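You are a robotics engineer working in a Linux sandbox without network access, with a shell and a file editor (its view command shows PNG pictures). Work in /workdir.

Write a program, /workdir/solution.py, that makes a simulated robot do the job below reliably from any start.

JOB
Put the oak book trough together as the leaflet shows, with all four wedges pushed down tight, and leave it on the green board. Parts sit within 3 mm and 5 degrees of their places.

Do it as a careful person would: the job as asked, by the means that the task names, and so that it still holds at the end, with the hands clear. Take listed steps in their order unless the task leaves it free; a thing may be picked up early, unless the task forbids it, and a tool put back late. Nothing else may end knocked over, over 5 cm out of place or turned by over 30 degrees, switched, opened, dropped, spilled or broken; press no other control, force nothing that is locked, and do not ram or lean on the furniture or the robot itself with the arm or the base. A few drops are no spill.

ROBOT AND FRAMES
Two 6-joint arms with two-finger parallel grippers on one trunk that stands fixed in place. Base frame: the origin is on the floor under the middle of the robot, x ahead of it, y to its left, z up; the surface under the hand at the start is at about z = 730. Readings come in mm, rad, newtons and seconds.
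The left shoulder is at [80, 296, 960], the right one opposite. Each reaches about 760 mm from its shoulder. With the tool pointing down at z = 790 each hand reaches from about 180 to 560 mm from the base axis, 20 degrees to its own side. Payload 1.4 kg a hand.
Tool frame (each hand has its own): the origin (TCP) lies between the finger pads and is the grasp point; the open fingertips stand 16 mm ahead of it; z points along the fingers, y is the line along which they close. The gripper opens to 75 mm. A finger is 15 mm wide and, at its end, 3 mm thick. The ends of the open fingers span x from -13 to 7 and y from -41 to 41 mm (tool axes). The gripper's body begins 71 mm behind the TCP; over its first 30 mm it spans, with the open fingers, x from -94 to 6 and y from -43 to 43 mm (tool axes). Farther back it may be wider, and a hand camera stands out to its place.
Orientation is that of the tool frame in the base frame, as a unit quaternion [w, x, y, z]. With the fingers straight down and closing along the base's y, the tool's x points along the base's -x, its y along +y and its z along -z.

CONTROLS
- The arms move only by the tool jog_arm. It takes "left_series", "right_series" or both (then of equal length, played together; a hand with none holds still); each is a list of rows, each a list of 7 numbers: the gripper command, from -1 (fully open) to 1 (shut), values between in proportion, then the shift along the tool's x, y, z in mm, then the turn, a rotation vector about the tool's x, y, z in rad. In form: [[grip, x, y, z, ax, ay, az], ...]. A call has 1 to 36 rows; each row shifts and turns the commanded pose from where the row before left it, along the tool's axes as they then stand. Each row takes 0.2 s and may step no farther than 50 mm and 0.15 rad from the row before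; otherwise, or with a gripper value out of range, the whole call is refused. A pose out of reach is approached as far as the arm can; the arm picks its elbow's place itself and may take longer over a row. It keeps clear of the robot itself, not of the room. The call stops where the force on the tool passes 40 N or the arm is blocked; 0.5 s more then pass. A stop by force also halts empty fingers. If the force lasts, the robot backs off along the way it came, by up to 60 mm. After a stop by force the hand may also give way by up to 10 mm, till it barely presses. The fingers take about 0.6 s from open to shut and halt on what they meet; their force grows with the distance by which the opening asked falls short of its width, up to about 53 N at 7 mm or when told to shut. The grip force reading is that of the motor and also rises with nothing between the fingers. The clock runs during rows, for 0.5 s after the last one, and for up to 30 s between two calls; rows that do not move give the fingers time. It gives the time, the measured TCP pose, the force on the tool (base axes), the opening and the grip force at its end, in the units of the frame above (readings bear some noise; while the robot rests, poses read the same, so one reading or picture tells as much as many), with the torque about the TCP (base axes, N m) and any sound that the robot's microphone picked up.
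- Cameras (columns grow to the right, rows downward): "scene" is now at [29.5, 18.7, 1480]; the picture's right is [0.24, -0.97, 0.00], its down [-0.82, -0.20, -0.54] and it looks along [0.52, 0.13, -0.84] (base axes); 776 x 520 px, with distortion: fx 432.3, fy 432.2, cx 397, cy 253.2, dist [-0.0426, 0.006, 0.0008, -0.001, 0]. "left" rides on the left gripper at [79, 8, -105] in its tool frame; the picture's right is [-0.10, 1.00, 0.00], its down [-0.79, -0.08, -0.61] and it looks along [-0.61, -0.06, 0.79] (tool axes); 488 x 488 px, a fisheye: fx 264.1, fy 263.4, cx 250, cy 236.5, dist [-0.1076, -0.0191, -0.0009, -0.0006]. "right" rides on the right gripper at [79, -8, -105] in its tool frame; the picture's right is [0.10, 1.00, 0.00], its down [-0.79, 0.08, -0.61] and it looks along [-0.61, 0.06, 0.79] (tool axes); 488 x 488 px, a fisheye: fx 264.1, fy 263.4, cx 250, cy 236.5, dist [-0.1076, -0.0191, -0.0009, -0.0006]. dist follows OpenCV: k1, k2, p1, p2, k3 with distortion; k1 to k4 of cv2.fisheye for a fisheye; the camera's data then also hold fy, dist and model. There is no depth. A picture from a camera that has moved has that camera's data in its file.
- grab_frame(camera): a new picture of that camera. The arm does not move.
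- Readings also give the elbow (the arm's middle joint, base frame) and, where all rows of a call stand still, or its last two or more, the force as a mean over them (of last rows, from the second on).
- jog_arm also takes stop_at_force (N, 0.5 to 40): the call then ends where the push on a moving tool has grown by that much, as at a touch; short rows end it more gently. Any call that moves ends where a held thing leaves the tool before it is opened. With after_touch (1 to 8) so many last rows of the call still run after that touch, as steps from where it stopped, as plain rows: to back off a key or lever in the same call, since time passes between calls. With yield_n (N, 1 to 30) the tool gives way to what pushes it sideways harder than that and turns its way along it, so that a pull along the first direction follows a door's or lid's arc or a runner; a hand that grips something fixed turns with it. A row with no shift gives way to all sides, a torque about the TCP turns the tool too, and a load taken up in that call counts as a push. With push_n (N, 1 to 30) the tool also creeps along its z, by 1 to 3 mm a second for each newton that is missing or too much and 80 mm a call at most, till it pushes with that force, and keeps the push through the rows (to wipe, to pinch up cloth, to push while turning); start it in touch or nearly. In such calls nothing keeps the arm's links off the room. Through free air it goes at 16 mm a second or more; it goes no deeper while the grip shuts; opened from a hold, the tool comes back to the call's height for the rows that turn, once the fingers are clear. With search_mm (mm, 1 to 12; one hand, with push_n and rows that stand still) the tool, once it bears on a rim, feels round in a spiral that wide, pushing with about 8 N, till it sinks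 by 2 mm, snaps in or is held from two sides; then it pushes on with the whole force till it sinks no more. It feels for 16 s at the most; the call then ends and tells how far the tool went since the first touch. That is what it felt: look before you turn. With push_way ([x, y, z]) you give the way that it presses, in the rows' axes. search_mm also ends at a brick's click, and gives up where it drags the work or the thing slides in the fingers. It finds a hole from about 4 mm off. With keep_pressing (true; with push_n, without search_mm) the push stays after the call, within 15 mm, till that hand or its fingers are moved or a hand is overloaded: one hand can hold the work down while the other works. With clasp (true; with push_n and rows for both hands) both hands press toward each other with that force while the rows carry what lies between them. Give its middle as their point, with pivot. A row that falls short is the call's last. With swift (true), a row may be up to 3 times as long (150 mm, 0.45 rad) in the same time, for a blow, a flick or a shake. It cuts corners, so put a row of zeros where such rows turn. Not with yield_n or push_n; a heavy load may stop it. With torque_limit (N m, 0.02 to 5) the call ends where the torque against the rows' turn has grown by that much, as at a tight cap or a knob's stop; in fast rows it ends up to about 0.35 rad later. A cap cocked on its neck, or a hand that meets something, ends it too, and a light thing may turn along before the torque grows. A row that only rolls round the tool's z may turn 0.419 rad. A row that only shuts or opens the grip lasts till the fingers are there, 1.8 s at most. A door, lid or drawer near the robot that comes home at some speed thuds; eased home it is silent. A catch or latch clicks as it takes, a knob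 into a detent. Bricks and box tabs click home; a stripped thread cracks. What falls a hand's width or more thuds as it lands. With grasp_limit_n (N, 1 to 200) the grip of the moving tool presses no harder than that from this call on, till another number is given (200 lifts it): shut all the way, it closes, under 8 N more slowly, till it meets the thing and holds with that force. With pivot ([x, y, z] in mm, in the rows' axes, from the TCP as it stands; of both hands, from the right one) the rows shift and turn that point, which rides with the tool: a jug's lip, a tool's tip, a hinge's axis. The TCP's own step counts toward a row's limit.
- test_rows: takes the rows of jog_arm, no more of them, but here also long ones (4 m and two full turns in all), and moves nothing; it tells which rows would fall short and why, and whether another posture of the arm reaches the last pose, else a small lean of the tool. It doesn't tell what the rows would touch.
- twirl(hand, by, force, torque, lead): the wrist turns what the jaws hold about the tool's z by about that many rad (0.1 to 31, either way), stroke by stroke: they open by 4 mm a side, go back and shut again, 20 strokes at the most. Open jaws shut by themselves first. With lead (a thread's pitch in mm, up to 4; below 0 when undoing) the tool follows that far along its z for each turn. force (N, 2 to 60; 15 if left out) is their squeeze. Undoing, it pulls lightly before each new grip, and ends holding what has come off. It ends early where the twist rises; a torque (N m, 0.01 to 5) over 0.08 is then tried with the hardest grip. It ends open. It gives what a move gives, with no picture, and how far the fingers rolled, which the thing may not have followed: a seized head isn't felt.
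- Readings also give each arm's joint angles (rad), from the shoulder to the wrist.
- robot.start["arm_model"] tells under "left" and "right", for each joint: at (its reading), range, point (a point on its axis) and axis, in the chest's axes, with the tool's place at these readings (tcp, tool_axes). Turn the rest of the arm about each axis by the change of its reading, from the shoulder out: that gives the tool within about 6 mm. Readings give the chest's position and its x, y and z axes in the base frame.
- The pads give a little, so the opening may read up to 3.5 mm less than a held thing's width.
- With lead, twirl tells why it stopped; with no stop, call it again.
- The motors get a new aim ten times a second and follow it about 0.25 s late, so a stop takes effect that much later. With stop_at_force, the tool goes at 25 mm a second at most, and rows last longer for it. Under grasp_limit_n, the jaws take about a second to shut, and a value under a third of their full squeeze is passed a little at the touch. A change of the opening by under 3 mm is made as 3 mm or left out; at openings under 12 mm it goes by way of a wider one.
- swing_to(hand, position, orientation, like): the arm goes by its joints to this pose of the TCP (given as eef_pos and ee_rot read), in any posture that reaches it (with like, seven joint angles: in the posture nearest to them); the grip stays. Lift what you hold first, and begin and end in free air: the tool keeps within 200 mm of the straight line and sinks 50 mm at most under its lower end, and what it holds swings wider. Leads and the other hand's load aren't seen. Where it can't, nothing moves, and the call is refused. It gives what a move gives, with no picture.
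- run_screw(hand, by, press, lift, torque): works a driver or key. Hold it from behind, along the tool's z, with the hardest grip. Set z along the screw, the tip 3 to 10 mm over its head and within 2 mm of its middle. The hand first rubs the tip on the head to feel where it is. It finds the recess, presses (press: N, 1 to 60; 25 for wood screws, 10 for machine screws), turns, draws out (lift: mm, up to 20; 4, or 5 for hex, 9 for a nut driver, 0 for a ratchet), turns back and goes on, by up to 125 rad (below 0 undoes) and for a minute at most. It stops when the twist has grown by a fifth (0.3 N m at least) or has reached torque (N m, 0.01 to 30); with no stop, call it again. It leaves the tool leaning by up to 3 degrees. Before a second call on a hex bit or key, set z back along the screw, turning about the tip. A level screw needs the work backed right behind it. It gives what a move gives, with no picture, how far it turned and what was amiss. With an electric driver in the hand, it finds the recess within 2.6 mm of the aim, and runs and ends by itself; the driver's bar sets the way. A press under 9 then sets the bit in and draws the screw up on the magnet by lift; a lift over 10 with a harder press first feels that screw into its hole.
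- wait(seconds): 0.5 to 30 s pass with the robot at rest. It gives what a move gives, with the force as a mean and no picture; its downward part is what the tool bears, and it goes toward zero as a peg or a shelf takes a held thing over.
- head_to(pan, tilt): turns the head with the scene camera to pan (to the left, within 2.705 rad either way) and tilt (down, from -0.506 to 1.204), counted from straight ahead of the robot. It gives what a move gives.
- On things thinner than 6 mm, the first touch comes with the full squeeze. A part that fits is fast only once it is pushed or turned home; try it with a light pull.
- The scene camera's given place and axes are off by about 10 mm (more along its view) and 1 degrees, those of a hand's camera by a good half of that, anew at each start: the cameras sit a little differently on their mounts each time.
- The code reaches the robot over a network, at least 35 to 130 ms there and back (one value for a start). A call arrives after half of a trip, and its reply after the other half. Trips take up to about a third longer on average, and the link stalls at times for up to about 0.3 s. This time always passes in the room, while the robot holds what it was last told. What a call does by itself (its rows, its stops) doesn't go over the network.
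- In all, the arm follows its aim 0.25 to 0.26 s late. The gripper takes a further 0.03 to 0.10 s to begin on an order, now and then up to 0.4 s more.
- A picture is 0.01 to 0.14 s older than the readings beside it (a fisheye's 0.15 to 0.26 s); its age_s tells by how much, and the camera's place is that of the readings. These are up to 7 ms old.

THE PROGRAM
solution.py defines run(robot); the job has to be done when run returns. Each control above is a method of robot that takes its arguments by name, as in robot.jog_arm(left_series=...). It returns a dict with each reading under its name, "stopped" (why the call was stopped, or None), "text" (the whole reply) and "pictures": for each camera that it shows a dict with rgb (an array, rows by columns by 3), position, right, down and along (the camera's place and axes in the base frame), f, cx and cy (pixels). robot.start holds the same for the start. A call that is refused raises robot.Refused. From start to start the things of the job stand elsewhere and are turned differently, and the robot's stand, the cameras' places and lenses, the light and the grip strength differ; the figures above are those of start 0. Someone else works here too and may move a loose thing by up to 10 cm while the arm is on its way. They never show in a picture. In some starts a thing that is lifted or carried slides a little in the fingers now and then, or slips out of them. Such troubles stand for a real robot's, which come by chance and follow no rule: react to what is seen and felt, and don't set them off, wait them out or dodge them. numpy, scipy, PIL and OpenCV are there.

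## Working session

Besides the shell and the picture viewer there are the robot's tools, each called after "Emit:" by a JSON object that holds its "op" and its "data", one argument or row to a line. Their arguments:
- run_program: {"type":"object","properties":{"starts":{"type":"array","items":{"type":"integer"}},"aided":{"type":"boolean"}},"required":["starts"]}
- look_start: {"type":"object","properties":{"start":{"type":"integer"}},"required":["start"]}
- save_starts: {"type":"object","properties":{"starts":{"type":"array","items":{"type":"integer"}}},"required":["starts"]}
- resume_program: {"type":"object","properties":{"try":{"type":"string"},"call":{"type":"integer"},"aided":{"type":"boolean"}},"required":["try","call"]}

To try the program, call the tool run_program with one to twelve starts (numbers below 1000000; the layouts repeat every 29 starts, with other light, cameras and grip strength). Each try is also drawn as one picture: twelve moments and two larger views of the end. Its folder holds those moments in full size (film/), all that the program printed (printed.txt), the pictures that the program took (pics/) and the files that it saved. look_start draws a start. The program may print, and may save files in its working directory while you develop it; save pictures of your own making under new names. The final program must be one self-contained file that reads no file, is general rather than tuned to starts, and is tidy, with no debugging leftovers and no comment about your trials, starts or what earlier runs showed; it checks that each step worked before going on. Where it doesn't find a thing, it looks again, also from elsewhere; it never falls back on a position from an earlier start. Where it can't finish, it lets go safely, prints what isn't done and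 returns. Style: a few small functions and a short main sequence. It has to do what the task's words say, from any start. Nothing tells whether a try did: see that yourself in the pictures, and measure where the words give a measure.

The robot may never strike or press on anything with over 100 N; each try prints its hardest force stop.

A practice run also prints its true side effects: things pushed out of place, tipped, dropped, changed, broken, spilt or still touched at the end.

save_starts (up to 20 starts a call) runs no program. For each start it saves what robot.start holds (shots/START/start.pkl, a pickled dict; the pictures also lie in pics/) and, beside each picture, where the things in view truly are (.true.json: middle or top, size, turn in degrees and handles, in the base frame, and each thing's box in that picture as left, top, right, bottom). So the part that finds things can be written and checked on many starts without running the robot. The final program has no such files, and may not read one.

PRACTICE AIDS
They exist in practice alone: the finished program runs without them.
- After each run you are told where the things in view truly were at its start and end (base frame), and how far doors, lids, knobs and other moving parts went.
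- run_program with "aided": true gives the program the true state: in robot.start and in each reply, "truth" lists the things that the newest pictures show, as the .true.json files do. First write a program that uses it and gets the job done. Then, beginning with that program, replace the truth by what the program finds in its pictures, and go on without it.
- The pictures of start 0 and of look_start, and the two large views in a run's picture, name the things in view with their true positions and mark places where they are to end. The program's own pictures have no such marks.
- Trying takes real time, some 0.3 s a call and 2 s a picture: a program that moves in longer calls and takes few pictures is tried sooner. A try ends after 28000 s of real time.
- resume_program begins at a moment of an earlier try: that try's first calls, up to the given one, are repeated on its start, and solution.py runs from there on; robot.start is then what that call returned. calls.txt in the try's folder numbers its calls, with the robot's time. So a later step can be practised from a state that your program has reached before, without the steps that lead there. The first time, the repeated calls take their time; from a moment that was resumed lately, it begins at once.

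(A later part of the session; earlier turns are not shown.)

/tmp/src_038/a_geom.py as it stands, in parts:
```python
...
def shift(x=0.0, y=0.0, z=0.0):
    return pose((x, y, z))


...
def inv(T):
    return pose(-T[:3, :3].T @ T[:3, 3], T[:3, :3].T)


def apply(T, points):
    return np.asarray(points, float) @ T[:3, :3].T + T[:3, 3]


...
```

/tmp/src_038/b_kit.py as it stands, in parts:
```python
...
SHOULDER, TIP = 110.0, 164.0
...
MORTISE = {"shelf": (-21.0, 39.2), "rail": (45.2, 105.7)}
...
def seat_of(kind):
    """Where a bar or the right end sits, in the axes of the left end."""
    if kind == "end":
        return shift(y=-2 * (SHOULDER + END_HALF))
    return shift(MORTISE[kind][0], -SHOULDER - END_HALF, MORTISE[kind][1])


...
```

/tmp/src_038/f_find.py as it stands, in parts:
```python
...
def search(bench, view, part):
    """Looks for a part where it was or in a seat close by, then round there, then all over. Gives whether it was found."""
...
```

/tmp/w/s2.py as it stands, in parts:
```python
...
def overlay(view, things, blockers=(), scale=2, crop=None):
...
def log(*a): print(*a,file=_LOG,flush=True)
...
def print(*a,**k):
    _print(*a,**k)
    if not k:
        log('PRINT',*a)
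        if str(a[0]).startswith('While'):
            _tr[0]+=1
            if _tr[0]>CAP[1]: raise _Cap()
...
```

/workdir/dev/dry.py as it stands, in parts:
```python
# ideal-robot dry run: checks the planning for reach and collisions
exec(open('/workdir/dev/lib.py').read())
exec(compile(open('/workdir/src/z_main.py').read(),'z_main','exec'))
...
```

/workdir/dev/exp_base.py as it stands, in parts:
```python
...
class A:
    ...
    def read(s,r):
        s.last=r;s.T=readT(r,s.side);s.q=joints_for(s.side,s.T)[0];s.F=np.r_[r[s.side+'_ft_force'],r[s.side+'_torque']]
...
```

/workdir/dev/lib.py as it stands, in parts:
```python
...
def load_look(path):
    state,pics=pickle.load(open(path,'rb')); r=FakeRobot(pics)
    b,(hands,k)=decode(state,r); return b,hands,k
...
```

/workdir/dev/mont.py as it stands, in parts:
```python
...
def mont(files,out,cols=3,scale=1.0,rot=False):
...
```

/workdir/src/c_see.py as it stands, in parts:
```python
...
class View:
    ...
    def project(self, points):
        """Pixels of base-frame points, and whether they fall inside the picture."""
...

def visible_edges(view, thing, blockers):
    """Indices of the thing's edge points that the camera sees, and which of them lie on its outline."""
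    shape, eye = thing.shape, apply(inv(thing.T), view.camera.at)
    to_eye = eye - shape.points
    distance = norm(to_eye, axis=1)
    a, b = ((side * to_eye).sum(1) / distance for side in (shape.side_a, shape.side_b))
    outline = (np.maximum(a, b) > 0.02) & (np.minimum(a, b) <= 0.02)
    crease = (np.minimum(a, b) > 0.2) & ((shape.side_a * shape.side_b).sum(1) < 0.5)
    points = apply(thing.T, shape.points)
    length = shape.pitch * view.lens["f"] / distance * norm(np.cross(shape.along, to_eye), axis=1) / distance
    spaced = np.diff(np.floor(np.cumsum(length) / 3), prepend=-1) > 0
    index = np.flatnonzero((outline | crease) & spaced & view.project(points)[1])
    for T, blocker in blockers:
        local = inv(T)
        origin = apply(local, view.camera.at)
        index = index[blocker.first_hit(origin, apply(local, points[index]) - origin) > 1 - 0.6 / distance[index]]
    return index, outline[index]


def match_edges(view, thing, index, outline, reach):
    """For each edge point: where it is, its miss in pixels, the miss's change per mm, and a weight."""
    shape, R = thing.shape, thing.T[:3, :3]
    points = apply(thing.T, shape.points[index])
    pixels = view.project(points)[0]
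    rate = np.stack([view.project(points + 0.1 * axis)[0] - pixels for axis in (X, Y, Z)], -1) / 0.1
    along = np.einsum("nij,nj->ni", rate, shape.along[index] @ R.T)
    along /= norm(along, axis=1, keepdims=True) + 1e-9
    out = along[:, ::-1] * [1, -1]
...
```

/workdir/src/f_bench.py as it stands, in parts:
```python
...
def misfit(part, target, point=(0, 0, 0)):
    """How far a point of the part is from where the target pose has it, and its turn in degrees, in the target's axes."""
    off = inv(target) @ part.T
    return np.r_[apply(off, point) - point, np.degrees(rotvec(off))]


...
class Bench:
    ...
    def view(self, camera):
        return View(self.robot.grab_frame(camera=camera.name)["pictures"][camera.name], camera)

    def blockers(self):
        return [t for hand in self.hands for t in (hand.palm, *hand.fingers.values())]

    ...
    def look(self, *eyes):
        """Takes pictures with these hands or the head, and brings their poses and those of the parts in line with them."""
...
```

View /tmp/a.png

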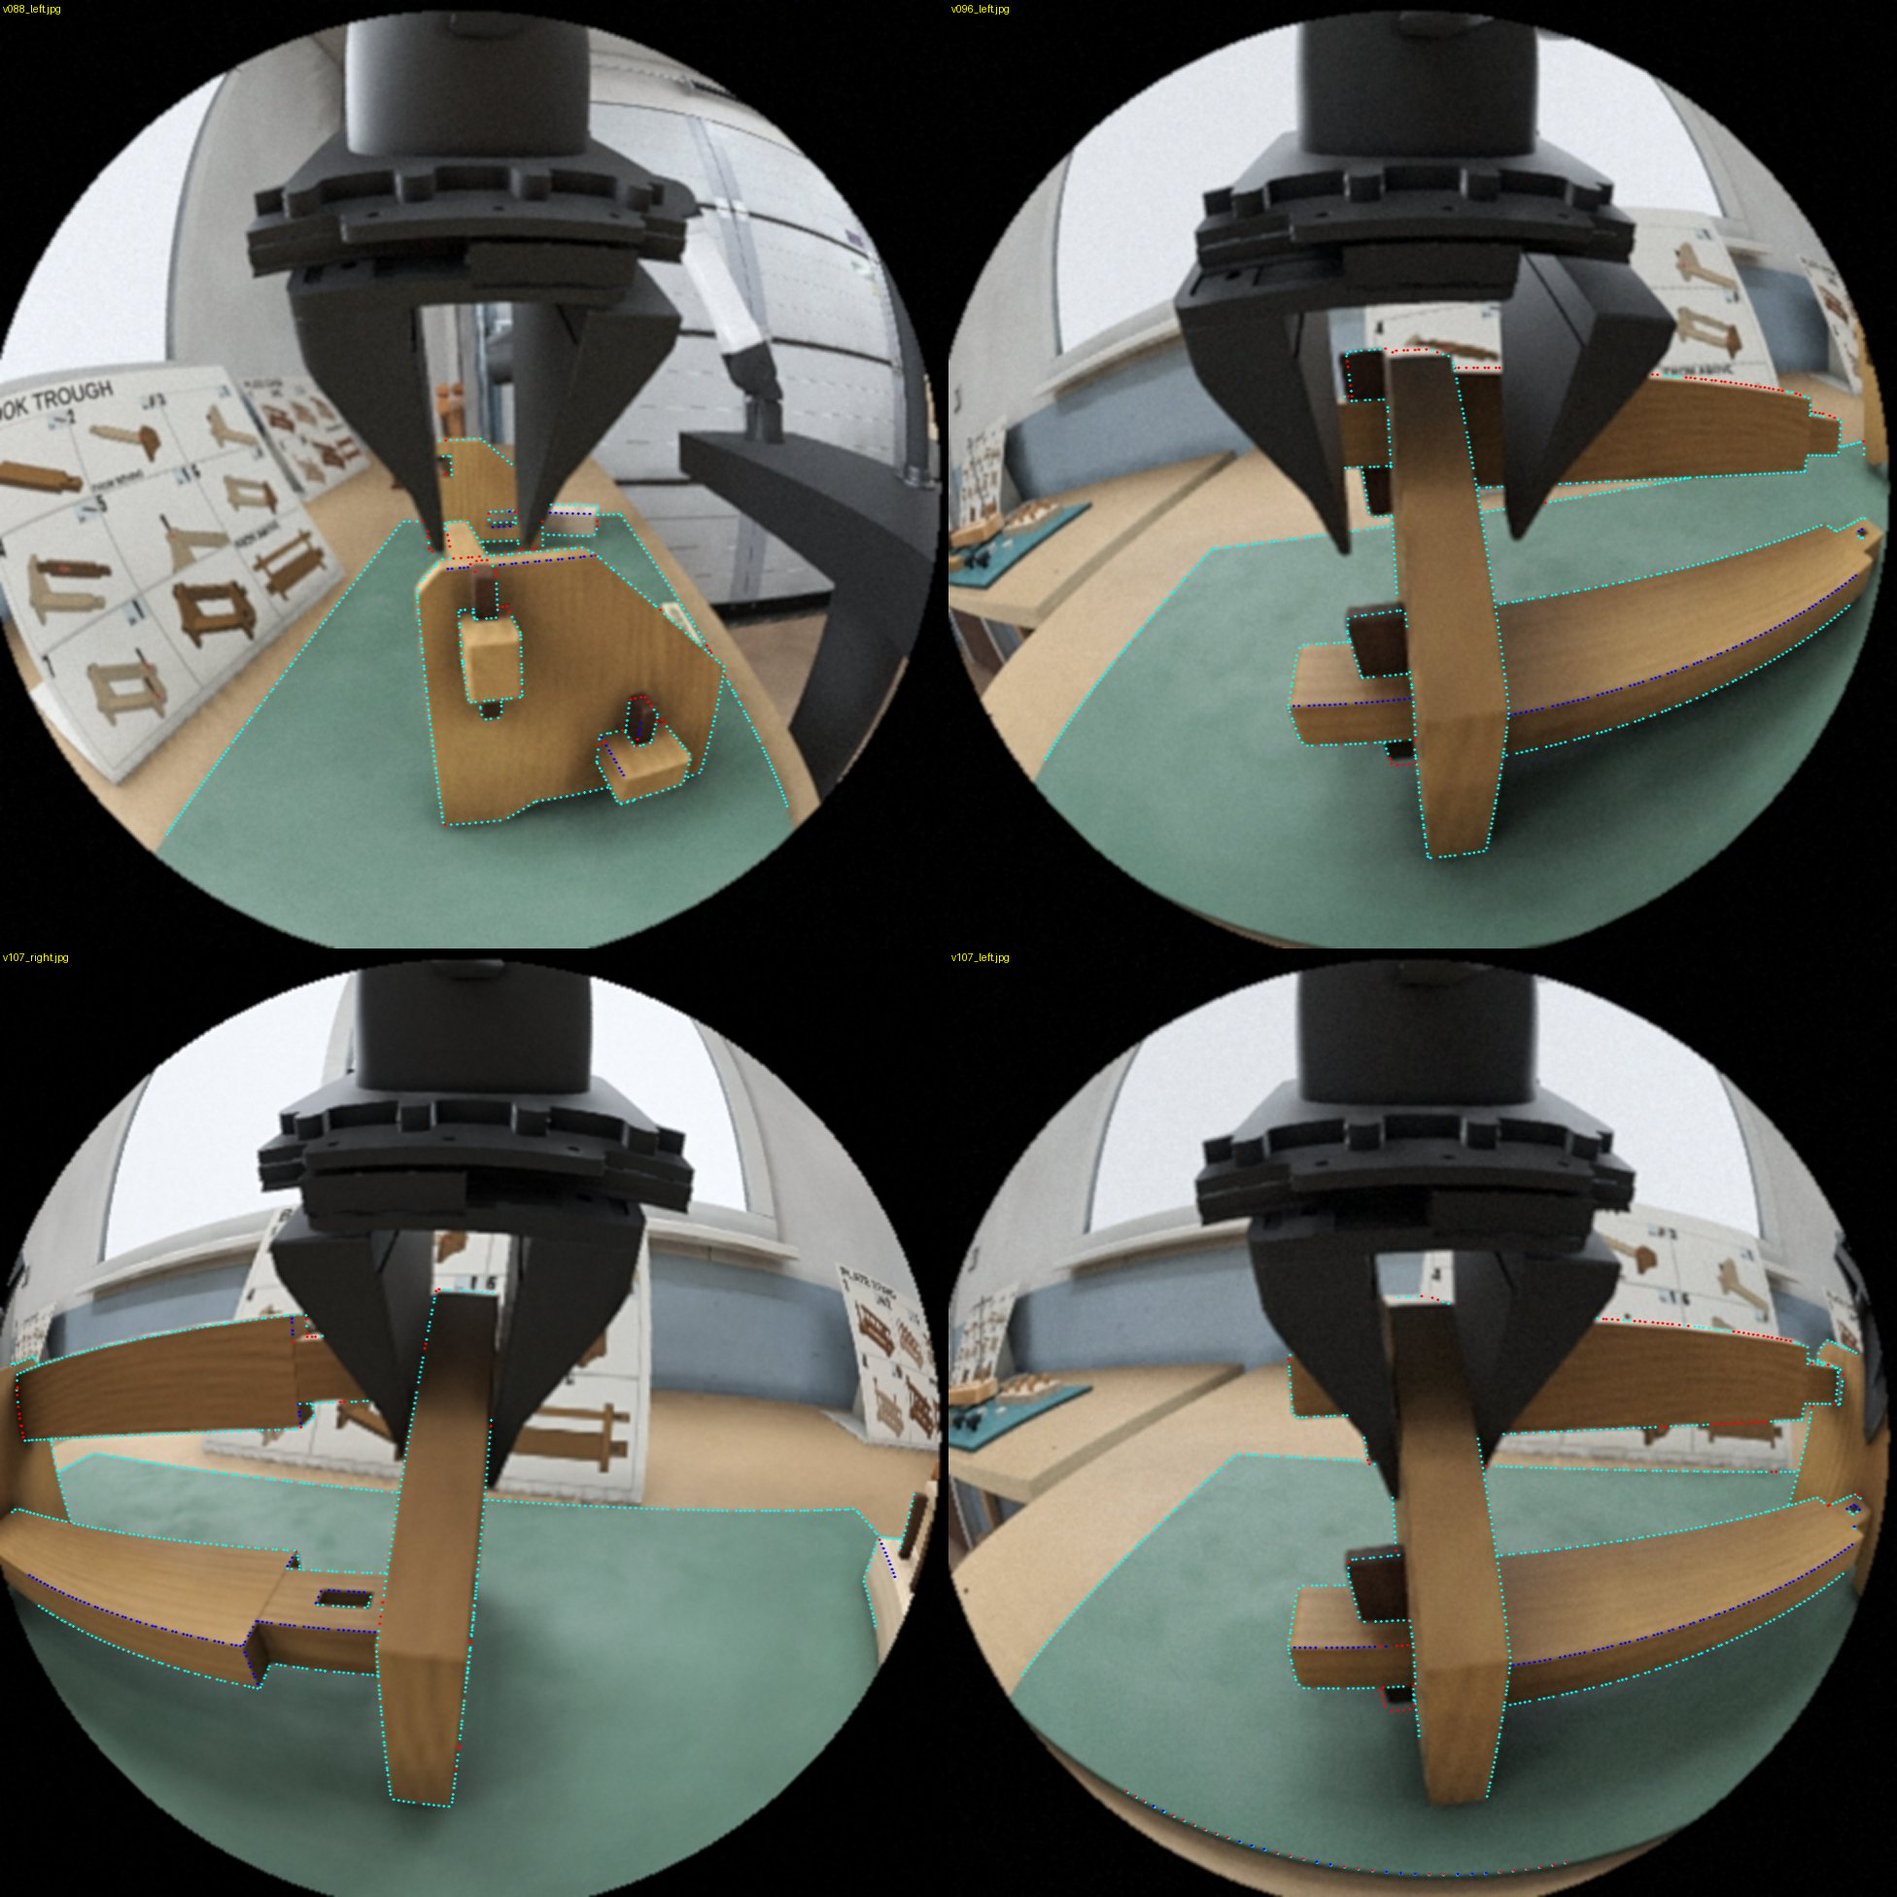

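```bash
cd /workdir; sed -n '430,800p' runs/038_start115/log.txt | grep -B2 -E "misfit 0|^feed|PRINT|found" | grep -v -E "^--|  look|FED|aim -6" | cut -c1-130 | head -90; grep -E "shelf|rail|trough end" runs/038_start115/truth.txt | awk '$1>=99 && $1<175' | cut -c1-50 | head -40
```

```text
feed end [0.   2.24] (45.2, 9.0, 105.7) second
       tilt -3.0 s L0.4 [  5.6 -10.8] R50.8 r L0.3 [ 3.2 -8.5] R56.4 ws+1 1.2 wr+1 -0.6
    misfit 0 [-0.29 -2.45  1.48  1.55 -0.92  3.68]
feed end [1.96 0.  ] (45.2, 9.0, 105.7) second
       tilt -2.7 s L0.6 [  7.7 -12. ] R50.7 r L0.3 [ 3.5 -8.9] R56.6 ws+1 2.0 wr+1 -0.5
    misfit 0 [ 1.24 -2.5   0.47  1.83 -1.06  3.96]
feed end [ 0.   -2.24] (45.2, 9.0, 105.7) second
       tilt -2.9 s L0.2 [  2.4 -13.6] R49.0 r L0.4 [ 2.6 -9.6] R55.4 ws+1 2.9 wr+1 -0.5
    misfit 0 [-2.8  -1.5  -1.4   1.47 -0.9   2.78]
feed end [0. 0.] (45.2, 9.0, 105.7) second
       tilt -2.8 s L0.3 [  4.1 -12.7] R51.1 r L0.5 [ 2.4 -9.9] R56.3 ws+1 3.3 wr+1 -0.5
    misfit 0 [-0.67 -2.34  0.13  0.93 -0.7   3.2 ]
feed end [0. 0.] (-21.0, 9.0, 39.2) 
       tilt -2.6 s L0.2 [  2.  -12.1] R56.9 r L0.5 [  3.  -11.1] R66.2 ws+1 3.3 wr+1 -0.5
    misfit 0 [ 3.83 -2.87  1.9  -0.17 -0.5   0.23]
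PRINT While putting the end on: the right end does not take up both tenons
       tilt -3.3 s L0.1 [  2.  -11.3] R71.1 r L0.6 [  3.3 -11.3] R69.7 ws+1 2.9 wr+1 -0.4
feed end [0. 0.] (-21.0, 9.0, 39.2) 
       tilt -3.2 s L0.1 [  2.1 -11.8] R57.2 r L0.6 [  3.2 -11.4] R67.0 ws+1 3.0 wr+1 -0.4
    misfit 0 [ 0.31 -3.17 -0.94 -0.02 -0.58 -0.17]
feed end [0. 0.] (-21.0, 9.0, 39.2) 
       tilt -3.0 s L0.1 [  2.5 -12.1] R57.5 r L0.6 [  3.4 -11.5] R67.1 ws+1 3.2 wr+1 -0.3
    misfit 0 [ 0.94 -3.45 -0.63  0.02 -0.75 -0.06]
feed end [-1.96  0.  ] (-21.0, 9.0, 39.2) 
       tilt -2.8 s L0.1 [  2.5 -11.9] R57.0 r L0.4 [  3.7 -11.5] R66.6 ws+1 3.2 wr+1 -0.1
    misfit 0 [-0.59 -2.97 -0.3  -0.25 -0.56 -0.1 ]
feed end [0.   2.24] (-21.0, 9.0, 39.2) 
       tilt -2.6 s L0.1 [  2.3 -12.1] R57.5 r L0.4 [  3.2 -11.2] R67.8 ws+1 3.2 wr+1 0.0
    misfit 0 [ 0.76 -3.47  2.59  0.34 -0.3  -0.07]
99 517.1 trough shelf [371.  85. 783.] [328.0, 58.
99 517.1 trough rail [436. 101. 850.] [328.0, 18.0
99 517.1 trough end [370. 208. 809.] [18.0, 140.0,
100 520.1 trough end [427. -92. 831.] [18.0, 140.0
102 532.6 trough shelf [372.  86. 783.] [328.0, 58
102 532.6 trough end [423. -85. 814.] [18.0, 140.0
103 541.0 trough shelf [372.  86. 782.] [328.0, 58
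103 541.0 trough rail [437. 102. 850.] [328.0, 18.
103 541.0 trough end [371. 209. 809.] [18.0, 140.0
103 541.0 trough end [425. -85. 814.] [18.0, 140.0
104 543.1 trough end [425. -85. 812.] [18.0, 140.0
105 556.6 trough rail [437. 102. 849.] [328.0, 18.
105 556.6 trough end [371. 209. 808.] [18.0, 140.0
105 556.6 trough end [423. -74. 813.] [18.0, 140.0
107 565.4 trough shelf [373.  86. 782.] [328.0, 58
107 565.4 trough end [424. -73. 814.] [18.0, 140.0
108 574.0 trough shelf [373.  86. 783.] [328.0, 58
108 574.0 trough end [425. -73. 814.] [18.0, 140.0
109 582.6 trough shelf [374.  86. 783.] [328.0, 58
109 582.6 trough end [426. -73. 815.] [18.0, 140.0
110 591.3 trough end [427. -73. 815.] [18.0, 140.0
111 599.9 trough end [427. -74. 816.] [18.0, 140.0
112 620.7 trough shelf [374.  87. 782.] [328.0, 58
112 620.7 trough end [428. -75. 814.] [18.0, 140.0
113 626.3 trough end [426. -74. 813.] [18.0, 140.0
114 633.7 trough end [426. -75. 813.] [18.0, 140.0
115 642.3 trough rail [437. 103. 849.] [328.0, 18.
115 642.3 trough end [427. -75. 813.] [18.0, 140.0
117 654.4 trough end [371. 210. 808.] [18.0, 140.0
117 654.4 trough end [427. -75. 814.] [18.0, 140.0
119 683.1 trough shelf [375.  88. 782.] [328.0, 58
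119 683.1 trough end [430. -74. 813.] [18.0, 140.0
120 688.6 trough shelf [374.  88. 782.] [328.0, 58
120 688.6 trough end [427. -74. 812.] [18.0, 140.0
121 690.9 trough rail [437. 104. 849.] [328.0, 18.
121 690.9 trough end [426. -73. 812.] [18.0, 140.0
122 704.3 trough rail [438. 104. 849.] [328.0, 18.
122 704.3 trough end [371. 211. 808.] [18.0, 140.0
122 704.3 trough end [427. -73. 813.] [18.0, 140.0
123 707.7 trough end [426. -73. 813.] [18.0, 140.0
```

```bash
cd /workdir/runs/038_start115; sed -n '655,702p' log.txt | cut -c1-200; grep -E "shelf|rail|trough end" truth.txt | awk '$1>=160 && $1<185' | cut -c1-80 | head -30
```

```text
lift left hand 8
  look 171 t=1089 (0.3s) 0.92 l[-0.3  0.5 -0.3  0.2  0.2  0. ] s0.99/199 r0.80/152 e1.00/31 e0.91/117 w0.67/36
  look 172 t=1091 (0.3s) 0.94 l[-0.4  1.1  0.3  0.3 -0.   0.2] s1.00/200 r0.86/149 e0.91/45 e0.94/124 w0.79/39
  look 173 t=1095 (0.2s) 0.93 l[ 0.5 -0.4  0.6 -0.2 -0.2 -0.1] s1.00/203 r0.78/149 e0.98/51 e0.90/112 w0.93/44
start_end end
level
  look 174 t=1097 (0.9s) 0.93 l[-0.1  1.2 -0.7 -0.1 -0.2 -0.1] r[-1.3  1.   0.2  0.5 -0.1 -0. ] h[ 0.1 -0.  -0.1 -0.   0.  -0. ] s0.98/380 r0.81/301 e0.94/236 e0.89/135 b1.00/22 w0.85/39 w1.00/12
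       tilt -3.3 s L0.1 [  2.  -11.3] R71.1 r L0.6 [  3.3 -11.3] R69.7 ws+1 2.9 wr+1 -0.4
feed end [0. 0.] (-21.0, 9.0, 39.2) 
  look 175 t=1097 (0.8s) 0.92 r[-0.1  0.   0.2 -0.   0.  -0. ] l[ 0.1  0.  -0.1  0.   0.   0.1] h[ 0.1 -0.  -0.2 -0.   0.  -0. ] s0.97/381 r0.79/303 e0.94/235 e0.92/136 b1.00/22 w0.74/39 w0.92/12
       tilt -3.3 s L0.2 [  1.9 -11.4] R71.1 r L0.6 [  2.1 -10.7] R69.8 ws+1 3.0 wr+1 -0.4
    misfit -3 [  0.15 -13.4   10.65  -4.19   0.44   5.18]
    aim -3 3.0 1s [-0.2  1.6  0.4  0.5 -0.2  0.2]
    aim -3 0.7 1s [-0.1  0.4  0.7  0.1 -0.3  0.5]
  look 176 t=1104 (0.7s) 0.93 r[-0.7  0.4 -0.  -0.  -0.2  0.1] l[-0.1  0.7 -0.5 -0.  -0.  -0.1] h[ 0.  0. -0.  0.  0. -0.] s0.99/367 r0.83/305 e0.89/236 e0.91/131 b1.00/24 w0.95/38
       tilt -3.3 s L0.2 [  1.8 -11.5] R56.9 r L0.6 [  3.2 -11.7] R66.2 ws+1 3.0 wr+1 -0.4
    misfit -3 [-0.75  0.07  1.37  0.14 -0.26  0.49]
    aim -3 3.0 0s [-0.7  0.1  1.4  0.1 -0.3  0.5]
    aim -3 0.7 2s [-0.2 -0.5  0.8  0.7 -0.   0.3]
  look 177 t=1107 (0.7s) 0.93 r[ 0.  -0.3  0.2  0.   0.1 -0. ] l[ 0.   0.4 -0.2 -0.  -0.  -0. ] h[-0.   0.   0.1  0.   0.   0. ] s0.99/369 r0.83/306 e0.89/237 e0.89/130 b1.00/25 w0.97/40 w1.00/11
       tilt -3.3 s L0.2 [  1.7 -11.4] R58.1 r L0.6 [  3.4 -11.5] R68.4 ws+1 3.0 wr+1 -0.4
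    misfit -3 [-0.42 -1.16  1.38  0.76  0.05  0.32]
    aim -3 3.0 0s [-0.4 -1.1  1.4  0.8  0.1  0.3]
    aim -3 0.7 0s [-0.4 -1.1  1.4  0.8  0.1  0.3]
  look 178 t=1107 (0.7s) 0.94 r[-0.   0.1  0.   0.  -0.   0. ] l[ 0.   0.1 -0.1 -0.  -0.   0. ] h[-0.   0.   0.1  0.   0.   0. ] s0.98/370 r0.88/306 e0.89/239 e0.92/129 b1.00/26 w0.97/39 w1.00/11
       tilt -3.3 s L0.2 [  1.6 -11.4] R58.1 r L0.5 [  3.  -11.2] R68.4 ws+1 3.0 wr+1 -0.4
    misfit -3 [-0.5  -1.18  1.5   0.78  0.    0.34]
    aim -3 3.0 0s [-0.5 -1.2  1.5  0.8  0.   0.3]
    aim -3 0.7 9s [-0.   0.4 -1.1  0.4 -0.3 -0. ]
  look 179 t=1115 (0.7s) 0.92 r[ 0.3 -0.5 -0.8 -0.1 -0.1 -0.2] l[-0.1  0.1 -0.1  0.1 -0.1 -0.1] h[-0.   0.   0.1  0.   0.   0. ] s0.98/369 r0.83/291 e0.89/239 e0.88/130 b1.00/25 w0.98/42 w0.91/11
       tilt -3.3 s L0.1 [  1.8 -11.7] R57.5 r L0.5 [  3.  -10.9] R67.8 ws+1 3.0 wr+1 -0.4
    misfit -3 [ 0.   -0.54 -1.26  0.18 -0.58 -0.25]
    aim -3 3.0 0s [-0.  -0.5 -1.3  0.2 -0.6 -0.3]
    aim -3 0.7 7s [ 0.7 -0.8 -1.1 -0.1 -0.8 -0.1]
  look 180 t=1123 (0.7s) 0.93 r[-0.4  0.7 -0.   0.  -0.   0.2] l[-0.  -0.  -0.   0.   0.1  0. ] h[ 0.  0.  0. -0.  0.  0.] s0.97/366 r0.83/289 e0.91/240 e0.89/132 b1.00/24 w0.98/42 w0.91/11
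       tilt -3.3 s L0.1 [  1.9 -11.7] R57.1 r L0.6 [  2.9 -10.9] R66.4 ws+1 3.0 wr+1 -0.4
    misfit -3 [ 0.31 -0.1  -0.96 -0.08 -0.83  0.2 ]
    aim -3 3.0 0s [ 0.3 -0.1 -1.  -0.1 -0.8  0.2]
    aim -3 0.7 7s [ 0.3 -0.1 -1.4 -0.  -0.8 -0. ]
    aim 3.5 0.9 5s [ 0.5 -4.5 -0.9  0.2 -0.8  0. ]
    push 2.0 moved [-0.14 -1.01 -0.28] [-2.03 -0.98  0.15]
  look 181 t=1142 (0.6s) 0.94 r[ 0.6 -0.5  0.4 -0.   0.  -0.1] l[ 0.6  1.3  0.2 -0.1 -0.1  0.2] h[ 0.  0.  0.  0.  0. -0.] s0.98/367 r0.89/296 e0.88/239 e0.90/130 b1.00/24 w0.98/41 w1.00/11
       tilt -3.2 s L0.1 [  2.1 -11.8] R57.2 r L0.6 [  3.2 -11.4] R67.0 ws+1 3.0 wr+1 -0.4
    misfit 0 [ 0.31 -3.17 -0.94 -0.02 -0.58 -0.17]
    aim -6 3.0 2s [-0.1  2.  -1.5  0.3 -0.1  0.1]
  FED end False
feed end [0. 0.] (-21.0, 9.0, 39.2) 
  look 182 t=1144 (0.7s) 0.94 r[-0.5  0.3 -0.2  0.1 -0.1 -0. ] l[-0.1 -0.   0.   0.  -0.  -0. ] h[-0.   0.   0.1  0.   0.   0. ] s0.97/368 r0.90/299 e0.92/238 e0.89/129 b1.00/25 w0.97/40 w0.91/11
160 1034.9 trough end [455. -92. 814.] [18.0, 140.0, 135.0] -81.0
161 1038.1 trough end [454. -92. 809.] [18.0, 140.0, 135.0] -81.0
162 1043.1 trough end [455. -92. 808.] [18.0, 140.0, 135.0] -81.0
163 1049.2 top rail [ 575. -780.  896.] [270.0, 26.0, 20.0] -90.0
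167 1069.1 trough end [455. -93. 810.] [18.0, 140.0, 135.0] -81.0
171 1089.2 trough shelf [386.  87. 773.] [328.0, 58.0, 18.0] -77.0
171 1089.2 trough rail [452.  94. 837.] [328.0, 18.0, 44.0] -77.0
171 1089.2 trough end [380. 203. 819.] [18.0, 140.0, 135.0] -77.0
171 1089.2 trough end [ 458. -135.  837.] [18.0, 140.0, 135.0] -81.0
172 1091.3 trough shelf [373. 106. 790.] [328.0, 58.0, 18.0] -79.0
172 1091.3 trough rail [438. 122. 856.] [328.0, 18.0, 44.0] -79.0
172 1091.3 trough end [370. 229. 817.] [18.0, 140.0, 135.0] -79.0
173 1094.8 trough shelf [370. 104. 782.] [328.0, 58.0, 18.0] -80.0
173 1094.8 trough rail [435. 119. 848.] [328.0, 18.0, 44.0] -80.0
173 1094.8 trough end [369. 227. 809.] [18.0, 140.0, 135.0] -80.0
173 1094.8 trough end [ 457. -136.  837.] [18.0, 140.0, 135.0] -81.0
174 1096.8 trough shelf [371. 104. 782.] [328.0, 58.0, 18.0] -80.0
174 1096.8 trough end [426. -75. 822.] [18.0, 140.0, 135.0] -79.0
175 1096.8 trough end [426. -76. 822.] [18.0, 140.0, 135.0] -79.0
176 1104.4 trough shelf [371. 105. 782.] [328.0, 58.0, 18.0] -79.0
176 1104.4 trough rail [436. 120. 848.] [328.0, 18.0, 44.0] -79.0
176 1104.4 trough end [370. 227. 808.] [18.0, 140.0, 135.0] -79.0
176 1104.4 trough end [424. -65. 812.] [18.0, 140.0, 135.0] -83.0
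177 1106.6 trough end [425. -66. 812.] [18.0, 140.0, 135.0] -84.0
179 1115.4 trough end [425. -65. 809.] [18.0, 140.0, 135.0] -84.0
180 1122.8 trough end [370. 228. 808.] [18.0, 140.0, 135.0] -79.0
180 1122.8 trough end [426. -64. 809.] [18.0, 140.0, 135.0] -84.0
181 1142.3 trough end [425. -64. 809.] [18.0, 140.0, 135.0] -84.0
182 1144.5 trough end [425. -65. 808.] [18.0, 140.0, 135.0] -84.0
183 1151.8 trough shelf [371. 105. 781.] [328.0, 58.0, 18.0] -79.0
```

```bash
cd /workdir; cat > /tmp/h4.py <<'E'
import os; os.environ['OMP_NUM_THREADS']='1'; os.environ['OPENBLAS_NUM_THREADS']='1'
exec(open('/workdir/dev/lib.py').read())
import inspect
src=open('/workdir/src/c_see.py').read(); f=src[src.index('def visible_edges'):src.index('def match_edges')]
for lim in (0.02,0.15,0.3):
    exec(f.replace('np.maximum(a, b) > 0.02','np.maximum(a, b) > %g'%lim))
    for k in (104,106,112,113,119,122):
        b,hands,_=load_look('/workdir/runs/038_start115/k%03d.pkl'%k)
        for _ in range(4): s=b.look(*hands)
        e=b.ends[1]
        print(lim,k,'%.2f'%s,'rail %.2f/%d'%(b.rail.found,b.rail.in_view),*[(apply(inv(e.T)@bar.T,(0,-TIP,0))-(MORTISE[bar.name][0],9,MORTISE[bar.name][1])).round(1) for bar in b.bars],misfit(b.rail,b.ends[0].T@seat_of('rail')).round(1))
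b,hands,_=load_look('/workdir/runs/038_start115/k106.pkl'); b.look(*hands)
ims=[]
for h,c in ((b.right,b.rail.T@shift(0,-110,0)),(b.left,b.rail.T@shift(0,-60,0)),(b.head,b.rail.T@shift(0,-110,0))):
    v=b.view(h.camera); px=(v.project(c[None,:3,3])[0][0]*6).astype(int); im=overlay(v,b.parts,b.blockers(),6)[max(0,px[1]-330):px[1]+330,max(0,px[0]-450):px[0]+450]
    ims.append(np.ascontiguousarray(im[::-1,::-1] if v.fisheye else im))
mont(ims,'/tmp/a.png',2)
E
python3 /tmp/h4.py
```

```text
0.02 104 0.93 rail 0.82/288 [ 0.1  3.7 -0.3] [ 0.8 14.4  3.6] [ 1.  -0.3 -2.8  1.4 -0.2  0.4]
0.02 106 0.93 rail 0.81/298 [ 1.7 -8.2 -1.5] [2.4 4.5 0.5] [ 1.1 -0.3 -3.   1.5  0.1  0.4]
0.02 112 0.92 rail 0.82/281 [ 1.3 -2.8 -2.2] [ 0.3  2.2 -0.4] [ 0.8 -0.3 -2.9  1.4  0.3  0.3]
0.02 113 0.92 rail 0.80/300 [ 1.9 -6.9 -1.7] [ 1.6  5.8 -0.5] [ 1.  -0.4 -3.2  1.6  0.4  0.4]
0.02 119 0.93 rail 0.83/282 [ 1.4 -3.3 -2.3] [ 0.8  2.4 -0.7] [ 1.7 -0.3 -3.2  1.6  0.5  0.7]
0.02 122 0.93 rail 0.81/275 [ 1.3 -4.2 -2.2] [2.9 1.3 0.3] [ 1.3 -0.3 -3.2  1.6  0.5  0.5]
0.15 104 0.95 rail 0.89/207 [-0.1  3.6 -0.1] [-0.3 14.2  4.3] [ 0.1 -0.6 -2.3  1.1 -0.3 -0.1]
0.15 106 0.94 rail 0.87/183 [ 1.5 -8.3 -1.4] [1.  4.2 1.5] [ 0.1 -0.7 -2.3  1.2 -0.2 -0. ]
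0.15 112 0.94 rail 0.83/180 [ 1. -3. -2.] [-1.1  1.9  0.4] [-0.1 -0.6 -2.5  1.2 -0.1 -0.2]
0.15 113 0.94 rail 0.85/184 [ 1.5 -7.1 -1.2] [-0.2  5.4  0.7] [-0.1 -0.7 -2.7  1.3 -0.  -0.1]
0.15 119 0.94 rail 0.83/185 [ 1.1 -3.6 -2. ] [-1.3  2.2  0.6] [ 0.4 -0.6 -2.6  1.3  0.1  0.1]
0.15 122 0.95 rail 0.86/182 [ 1.1 -4.4 -2.1] [1.3 1.1 1.1] [ 0.3 -0.6 -2.8  1.4  0.1 -0. ]
0.3 104 0.95 rail 0.88/203 [ 0.   3.6 -0.1] [ 0.  14.3  4.3] [-0.  -0.6 -2.3  1.2 -0.3 -0.1]
0.3 106 0.94 rail 0.85/184 [ 1.6 -8.4 -1.5] [1.2 4.2 1.3] [-0.  -0.6 -2.4  1.2 -0.2 -0.1]
0.3 112 0.94 rail 0.84/177 [ 1.2 -3.  -2.1] [-0.7  1.9  0.2] [-0.1 -0.6 -2.6  1.3 -0.  -0.2]
0.3 113 0.95 rail 0.86/183 [ 1.7 -7.1 -1.4] [0.1 5.4 0.4] [ 0.  -0.6 -2.9  1.4 -0.  -0.1]
0.3 119 0.94 rail 0.83/185 [ 1.2 -3.5 -2. ] [-1.   2.3  0.5] [ 0.4 -0.5 -2.7  1.3  0.1  0.1]
0.3 122 0.96 rail 0.87/179 [ 1.2 -4.4 -2.2] [1.5 1.1 0.9] [ 0.4 -0.5 -2.9  1.4  0.1  0. ]
```

View /tmp/a.png

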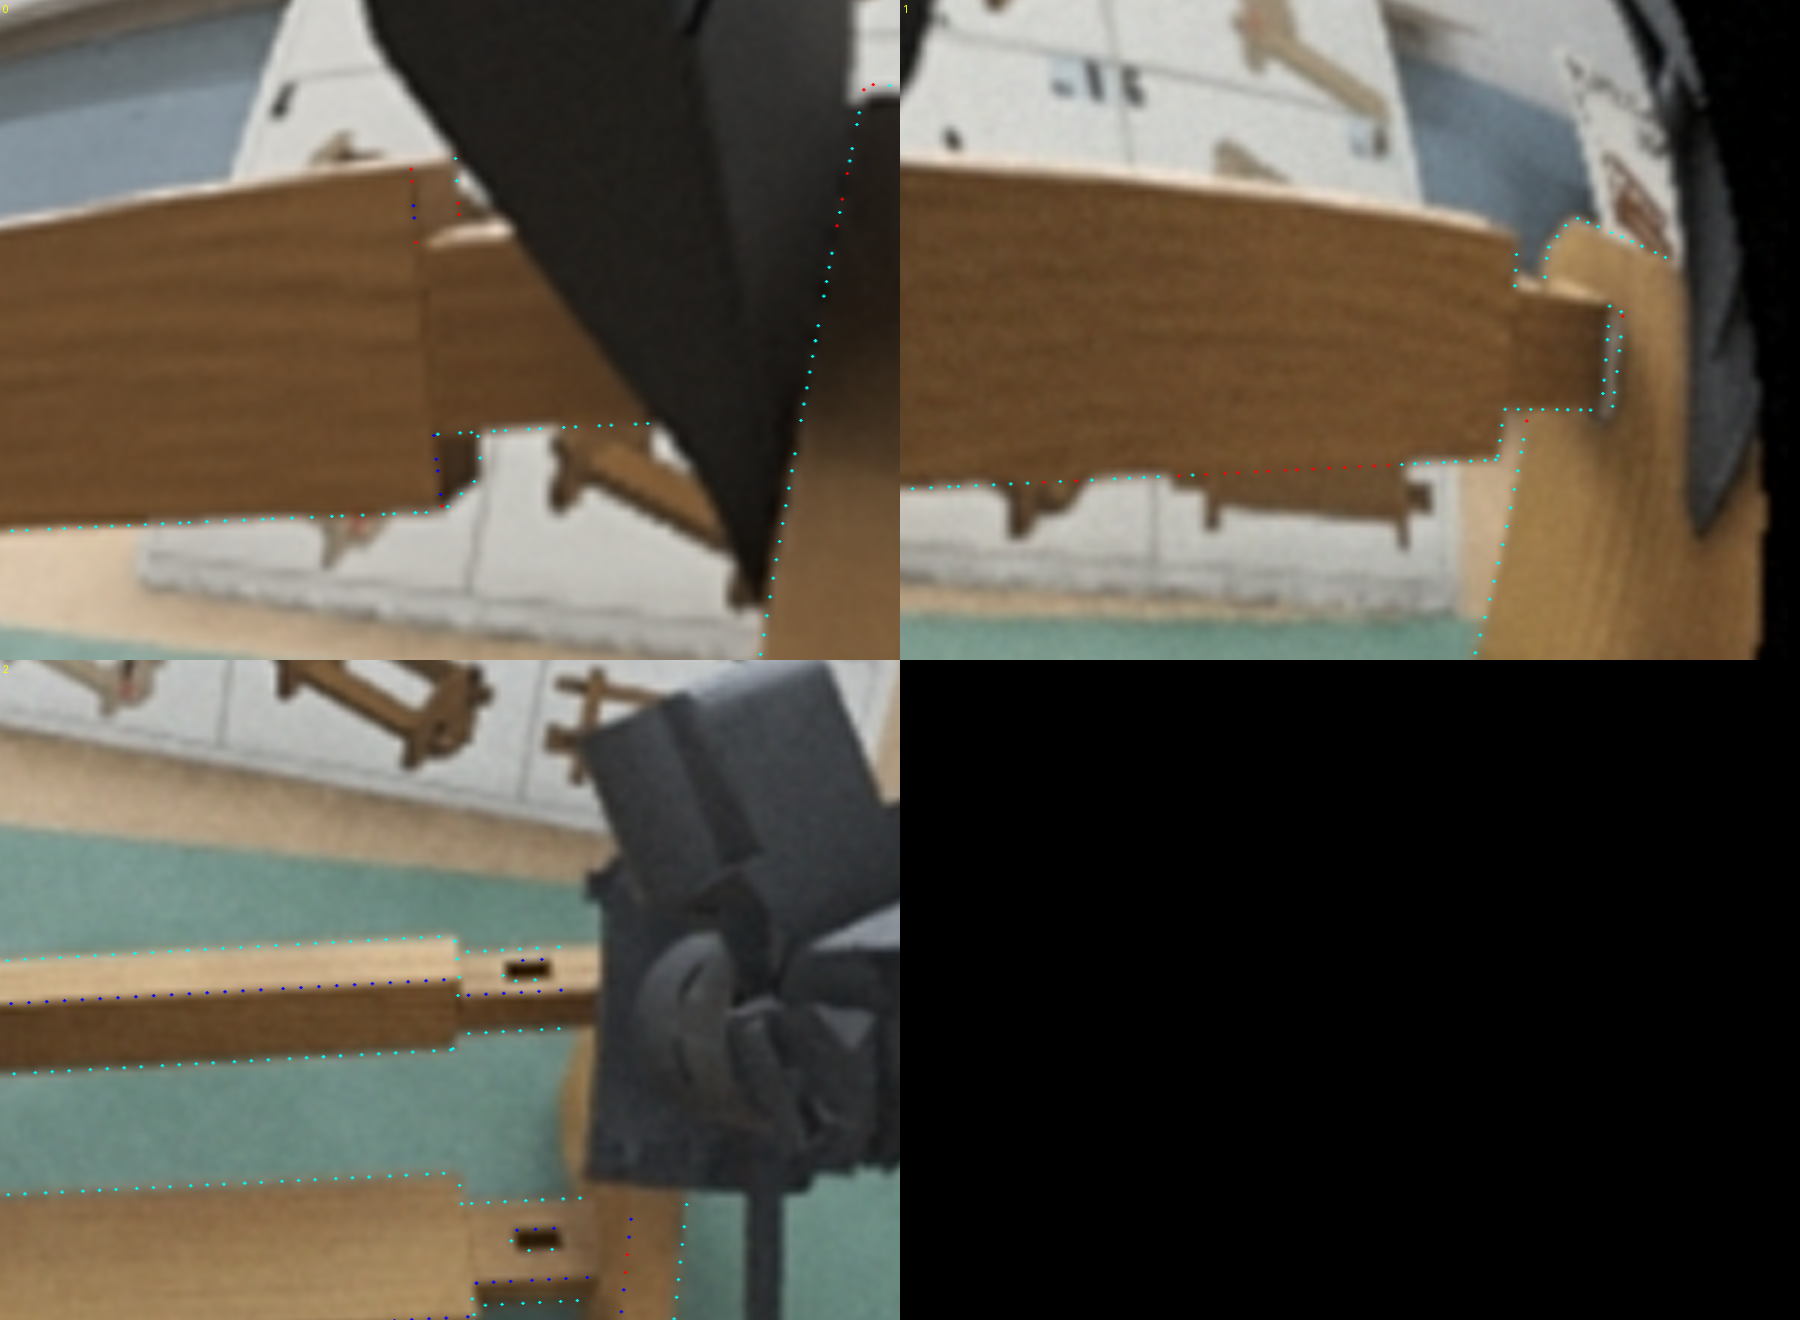

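```bash
cd /workdir; cat > /tmp/h5.py <<'E'
import os,re; os.environ['OMP_NUM_THREADS']='1'; os.environ['OPENBLAS_NUM_THREADS']='1'
exec(open('/workdir/dev/lib.py').read())
src=open('/workdir/src/c_see.py').read(); f=src[src.index('def visible_edges'):src.index('def match_edges')]
V={'now':f,'drop':f.replace('    crease =','    outline &= np.maximum(a - 0.15 * (shape.side_a @ thing.T[2, :3] > 0.8), b - 0.15 * (shape.side_b @ thing.T[2, :3] > 0.8)) > 0.02\n    crease =')}
R={k:[] for k in V}
for d in sorted(glob.glob('/workdir/runs/03[378]_*'))[int(sys.argv[1])::2]:
    t=open(d+'/log.txt').read()
    m=re.search(r'second\n(?:(?!FED).*\n)*?  look (\d+) .*\n.*\n    misfit 0.*\n  FED end True',t)
    if not m: continue
    k=int(m.group(1)); line=[d[-12:],'%d'%len(re.findall('feed end',t))]
    for name,code in V.items():
        exec(code)
        b,hands,_=load_look(d+'/k%03d.pkl'%k)
        for _ in range(3): s=b.look(*hands)
        e=b.ends[1]; o=[]
        for bar in b.bars:
            P=inv(e.T)@bar.T; p=apply(P,(0,-TIP,0)); dep=min(9-p[1],18); q=apply(P,(0,-TIP+max(1.5,(9-p[1])-dep/2),0)); o+=list((q-(MORTISE[bar.name][0],9,MORTISE[bar.name][1]))[[0,2]])
        R[name].append(o); line+=[name,'%.2f'%b.rail.found,np.array2string(np.array(o),precision=1,floatmode='fixed',sign=' ')]
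    print(*line,flush=True)
for k,r in R.items(): print(k,np.mean(r,0),np.std(r,0))
E
timeout 550 python3 /tmp/h5.py 0 > /tmp/o0 & timeout 550 python3 /tmp/h5.py 1 > /tmp/o1; wait; cat /tmp/o0 /tmp/o1
```

```text
/033_start58 2 now 0.91 [ 0.4 -0.2  0.9 -0.0] drop 0.95 [ 0.4 -0.2  1.0 -0.2]
/033_start64 2 now 0.88 [ 0.6 -0.4 -0.0  0.2] drop 0.94 [ 0.7 -0.6 -0.2  0.0]
/033_start78 2 now 0.89 [ 0.3 -0.6  1.5 -1.7] drop 0.88 [ 0.1 -0.2  0.4 -0.5]
/033_start81 3 now 0.87 [-0.3  0.6  1.0 -0.9] drop 0.93 [-0.4  0.7  0.6 -0.5]
037_start100 2 now 0.92 [ 0.4 -0.9  0.6 -1.0] drop 0.96 [ 0.3 -0.8  0.4 -0.9]
037_start102 3 now 0.90 [ 0.3 -1.1 -0.5  0.1] drop 0.89 [ 0.4 -1.3 -0.5 -0.2]
037_start104 2 now 0.90 [ 0.2 -0.7 -0.7 -0.2] drop 0.97 [ 0.3 -0.8 -0.5 -0.4]
037_start106 3 now 0.83 [ 0.3  0.2  2.5 -2.6] drop 0.92 [ 0.6 -0.2  0.5 -0.1]
037_start108 2 now 0.79 [-0.5 -0.0  1.2 -2.7] drop 0.82 [-0.5  0.4 -0.1 -0.2]
/037_start98 2 now 0.95 [-1.1  1.6 -0.9  0.8] drop 0.92 [-0.9  1.4 -1.7  1.3]
038_start111 2 now 0.94 [ 0.1 -0.3  0.5 -1.3] drop 0.90 [-0.1 -0.2 -0.7 -0.2]
038_start113 3 now 0.93 [ 0.1 -0.6  1.3 -1.5] drop 0.92 [-0.1 -0.5 -0.3 -0.7]
038_start117 3 now 0.92 [ 0.6 -0.6  1.8 -0.9] drop 0.89 [ 0.7 -0.9  0.3 -0.4]
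038_start119 3 now 0.92 [ 0.5 -1.4  0.6 -1.4] drop 0.92 [ 0.5 -1.3 -0.4 -0.6]
now [ 0.15 -0.31  0.7  -0.94] [0.45 0.72 0.94 0.98]
drop [ 0.14 -0.3  -0.08 -0.25] [0.47 0.72 0.65 0.48]
/033_start66 2 now 0.95 [-0.0 -0.1  1.1 -0.9] drop 0.94 [-0.0 -0.0  0.5 -0.3]
/033_start73 12 now 0.70 [ 0.9 -1.8  1.7 -4.0] drop 0.87 [ 0.9 -1.8  0.2 -1.4]
/033_start76 3 now 0.91 [ 0.8 -0.6  0.8 -0.5] drop 0.93 [ 0.5 -0.4 -0.8  0.5]
/033_start80 3 now 0.89 [-0.2  0.7  0.6  0.0] drop 0.94 [-0.3  0.7 -0.4  0.6]
/033_start84 3 now 0.94 [ 0.6 -0.4  2.2 -1.6] drop 0.94 [ 0.6 -0.5  1.2 -0.7]
037_start101 2 now 0.91 [-0.4  0.5  0.5 -1.1] drop 0.95 [-0.4  0.5 -0.7  0.5]
037_start103 2 now 0.87 [ 0.0 -0.8  0.0 -0.7] drop 0.97 [-0.0 -0.8 -0.1 -0.6]
037_start105 2 now 0.95 [ 0.5 -1.1  1.5 -1.4] drop 0.89 [ 0.3 -0.9 -0.1 -0.3]
/037_start97 2 now 0.93 [-0.5  0.8  0.4 -0.2] drop 0.93 [-0.4  0.7 -0.5  0.4]
/037_start99 3 now 0.88 [-0.6  0.3  0.6 -0.5] drop 0.92 [-0.5  0.2  0.7 -0.8]
038_start110 2 now 0.85 [-1.2  1.2 -0.5  0.4] drop 0.92 [-1.2  1.2 -0.4  0.3]
038_start112 3 now 0.89 [ 0.1  0.5  1.6 -0.6] drop 0.87 [-0.0  0.7  0.4  0.1]
038_start114 3 now 0.94 [ 0.9 -0.9  1.6 -1.5] drop 0.94 [ 0.9 -1.0  1.0 -1.4]
038_start116 3 now 0.85 [ 0.3 -0.7  0.3 -0.1] drop 0.88 [ 0.4 -0.7  0.4 -0.2]
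038_start118 2 now 0.92 [ 0.3 -0.7  0.9 -1.6] drop 0.93 [ 0.1 -0.5 -0.8  0.0]
038_start120 3 now 0.73 [ 1.1 -1.6  1.5 -2.1] drop 0.76 [ 0.9 -1.2  0.3 -0.9]
now [ 0.16 -0.29  0.93 -1.03] [0.62 0.85 0.7  1.02]
drop [ 0.1  -0.23  0.05 -0.27] [0.58 0.81 0.6  0.64]
```

```bash
cd /workdir; python3 - <<'E'
s=open('/tmp/h5.py').read()
i=s.index("V={"); j=s.index("R={k")
s=s[:i]+'''def var(lim,up): return f.replace('    crease =','    outline &= np.maximum(a - %g * (shape.side_a @ thing.T[2, :3] > %g), b - %g * (shape.side_b @ thing.T[2, :3] > %g)) > 0.02\\n    crease ='%(lim,up,lim,up))
V={'.3':var(.3,.8),'.45':var(.45,.6),'all.15':var(.15,-2)}
'''+s[j:]
open('/tmp/h6.py','w').write(s)
E
timeout 550 python3 /tmp/h6.py 0 > /tmp/o0 & timeout 550 python3 /tmp/h6.py 1 > /tmp/o1; wait; grep -hE "^[.a]|t73|t120|t110|t98|t119|t114" /tmp/o0 /tmp/o1
```

```text
/037_start98 2 .3 0.94 [-0.7  1.1 -1.4  0.9] .45 0.92 [-0.8  1.2 -1.2  0.9] all.15 0.91 [-1.1  1.6 -1.5  1.2]
038_start119 3 .3 0.94 [ 0.5 -1.3 -0.4 -0.5] .45 0.92 [ 0.6 -1.7 -0.0 -0.8] all.15 0.93 [ 0.5 -1.2 -0.4 -0.5]
.3 [ 0.18 -0.34 -0.05 -0.27] [0.42 0.67 0.58 0.42]
.45 [ 0.16 -0.32  0.27 -0.41] [0.4  0.72 0.69 0.48]
all.15 [ 0.11 -0.26 -0.11 -0.23] [0.49 0.77 0.64 0.47]
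/033_start73 12 .3 0.87 [ 0.9 -1.7  0.1 -1.4] .45 0.85 [ 1.0 -1.8  0.1 -1.3] all.15 0.86 [ 1.0 -1.8  0.2 -1.4]
038_start110 2 .3 0.92 [-1.2  1.2 -0.5  0.4] .45 0.92 [-1.3  1.2 -0.3  0.4] all.15 0.92 [-1.3  1.3 -0.4  0.4]
038_start114 3 .3 0.94 [ 0.9 -1.1  1.0 -1.4] .45 0.94 [ 0.8 -0.8  1.2 -1.3] all.15 0.94 [ 0.8 -1.0  0.8 -1.3]
038_start120 3 .3 0.76 [ 0.9 -1.2  0.3 -0.9] .45 0.78 [ 0.9 -1.1  0.6 -0.6] all.15 0.76 [ 0.8 -1.1  0.2 -0.9]
.3 [ 0.15 -0.29  0.16 -0.29] [0.58 0.82 0.63 0.66]
.45 [ 0.18 -0.27  0.47 -0.33] [0.59 0.82 0.53 0.56]
all.15 [ 0.08 -0.21  0.06 -0.27] [0.57 0.81 0.62 0.64]
```

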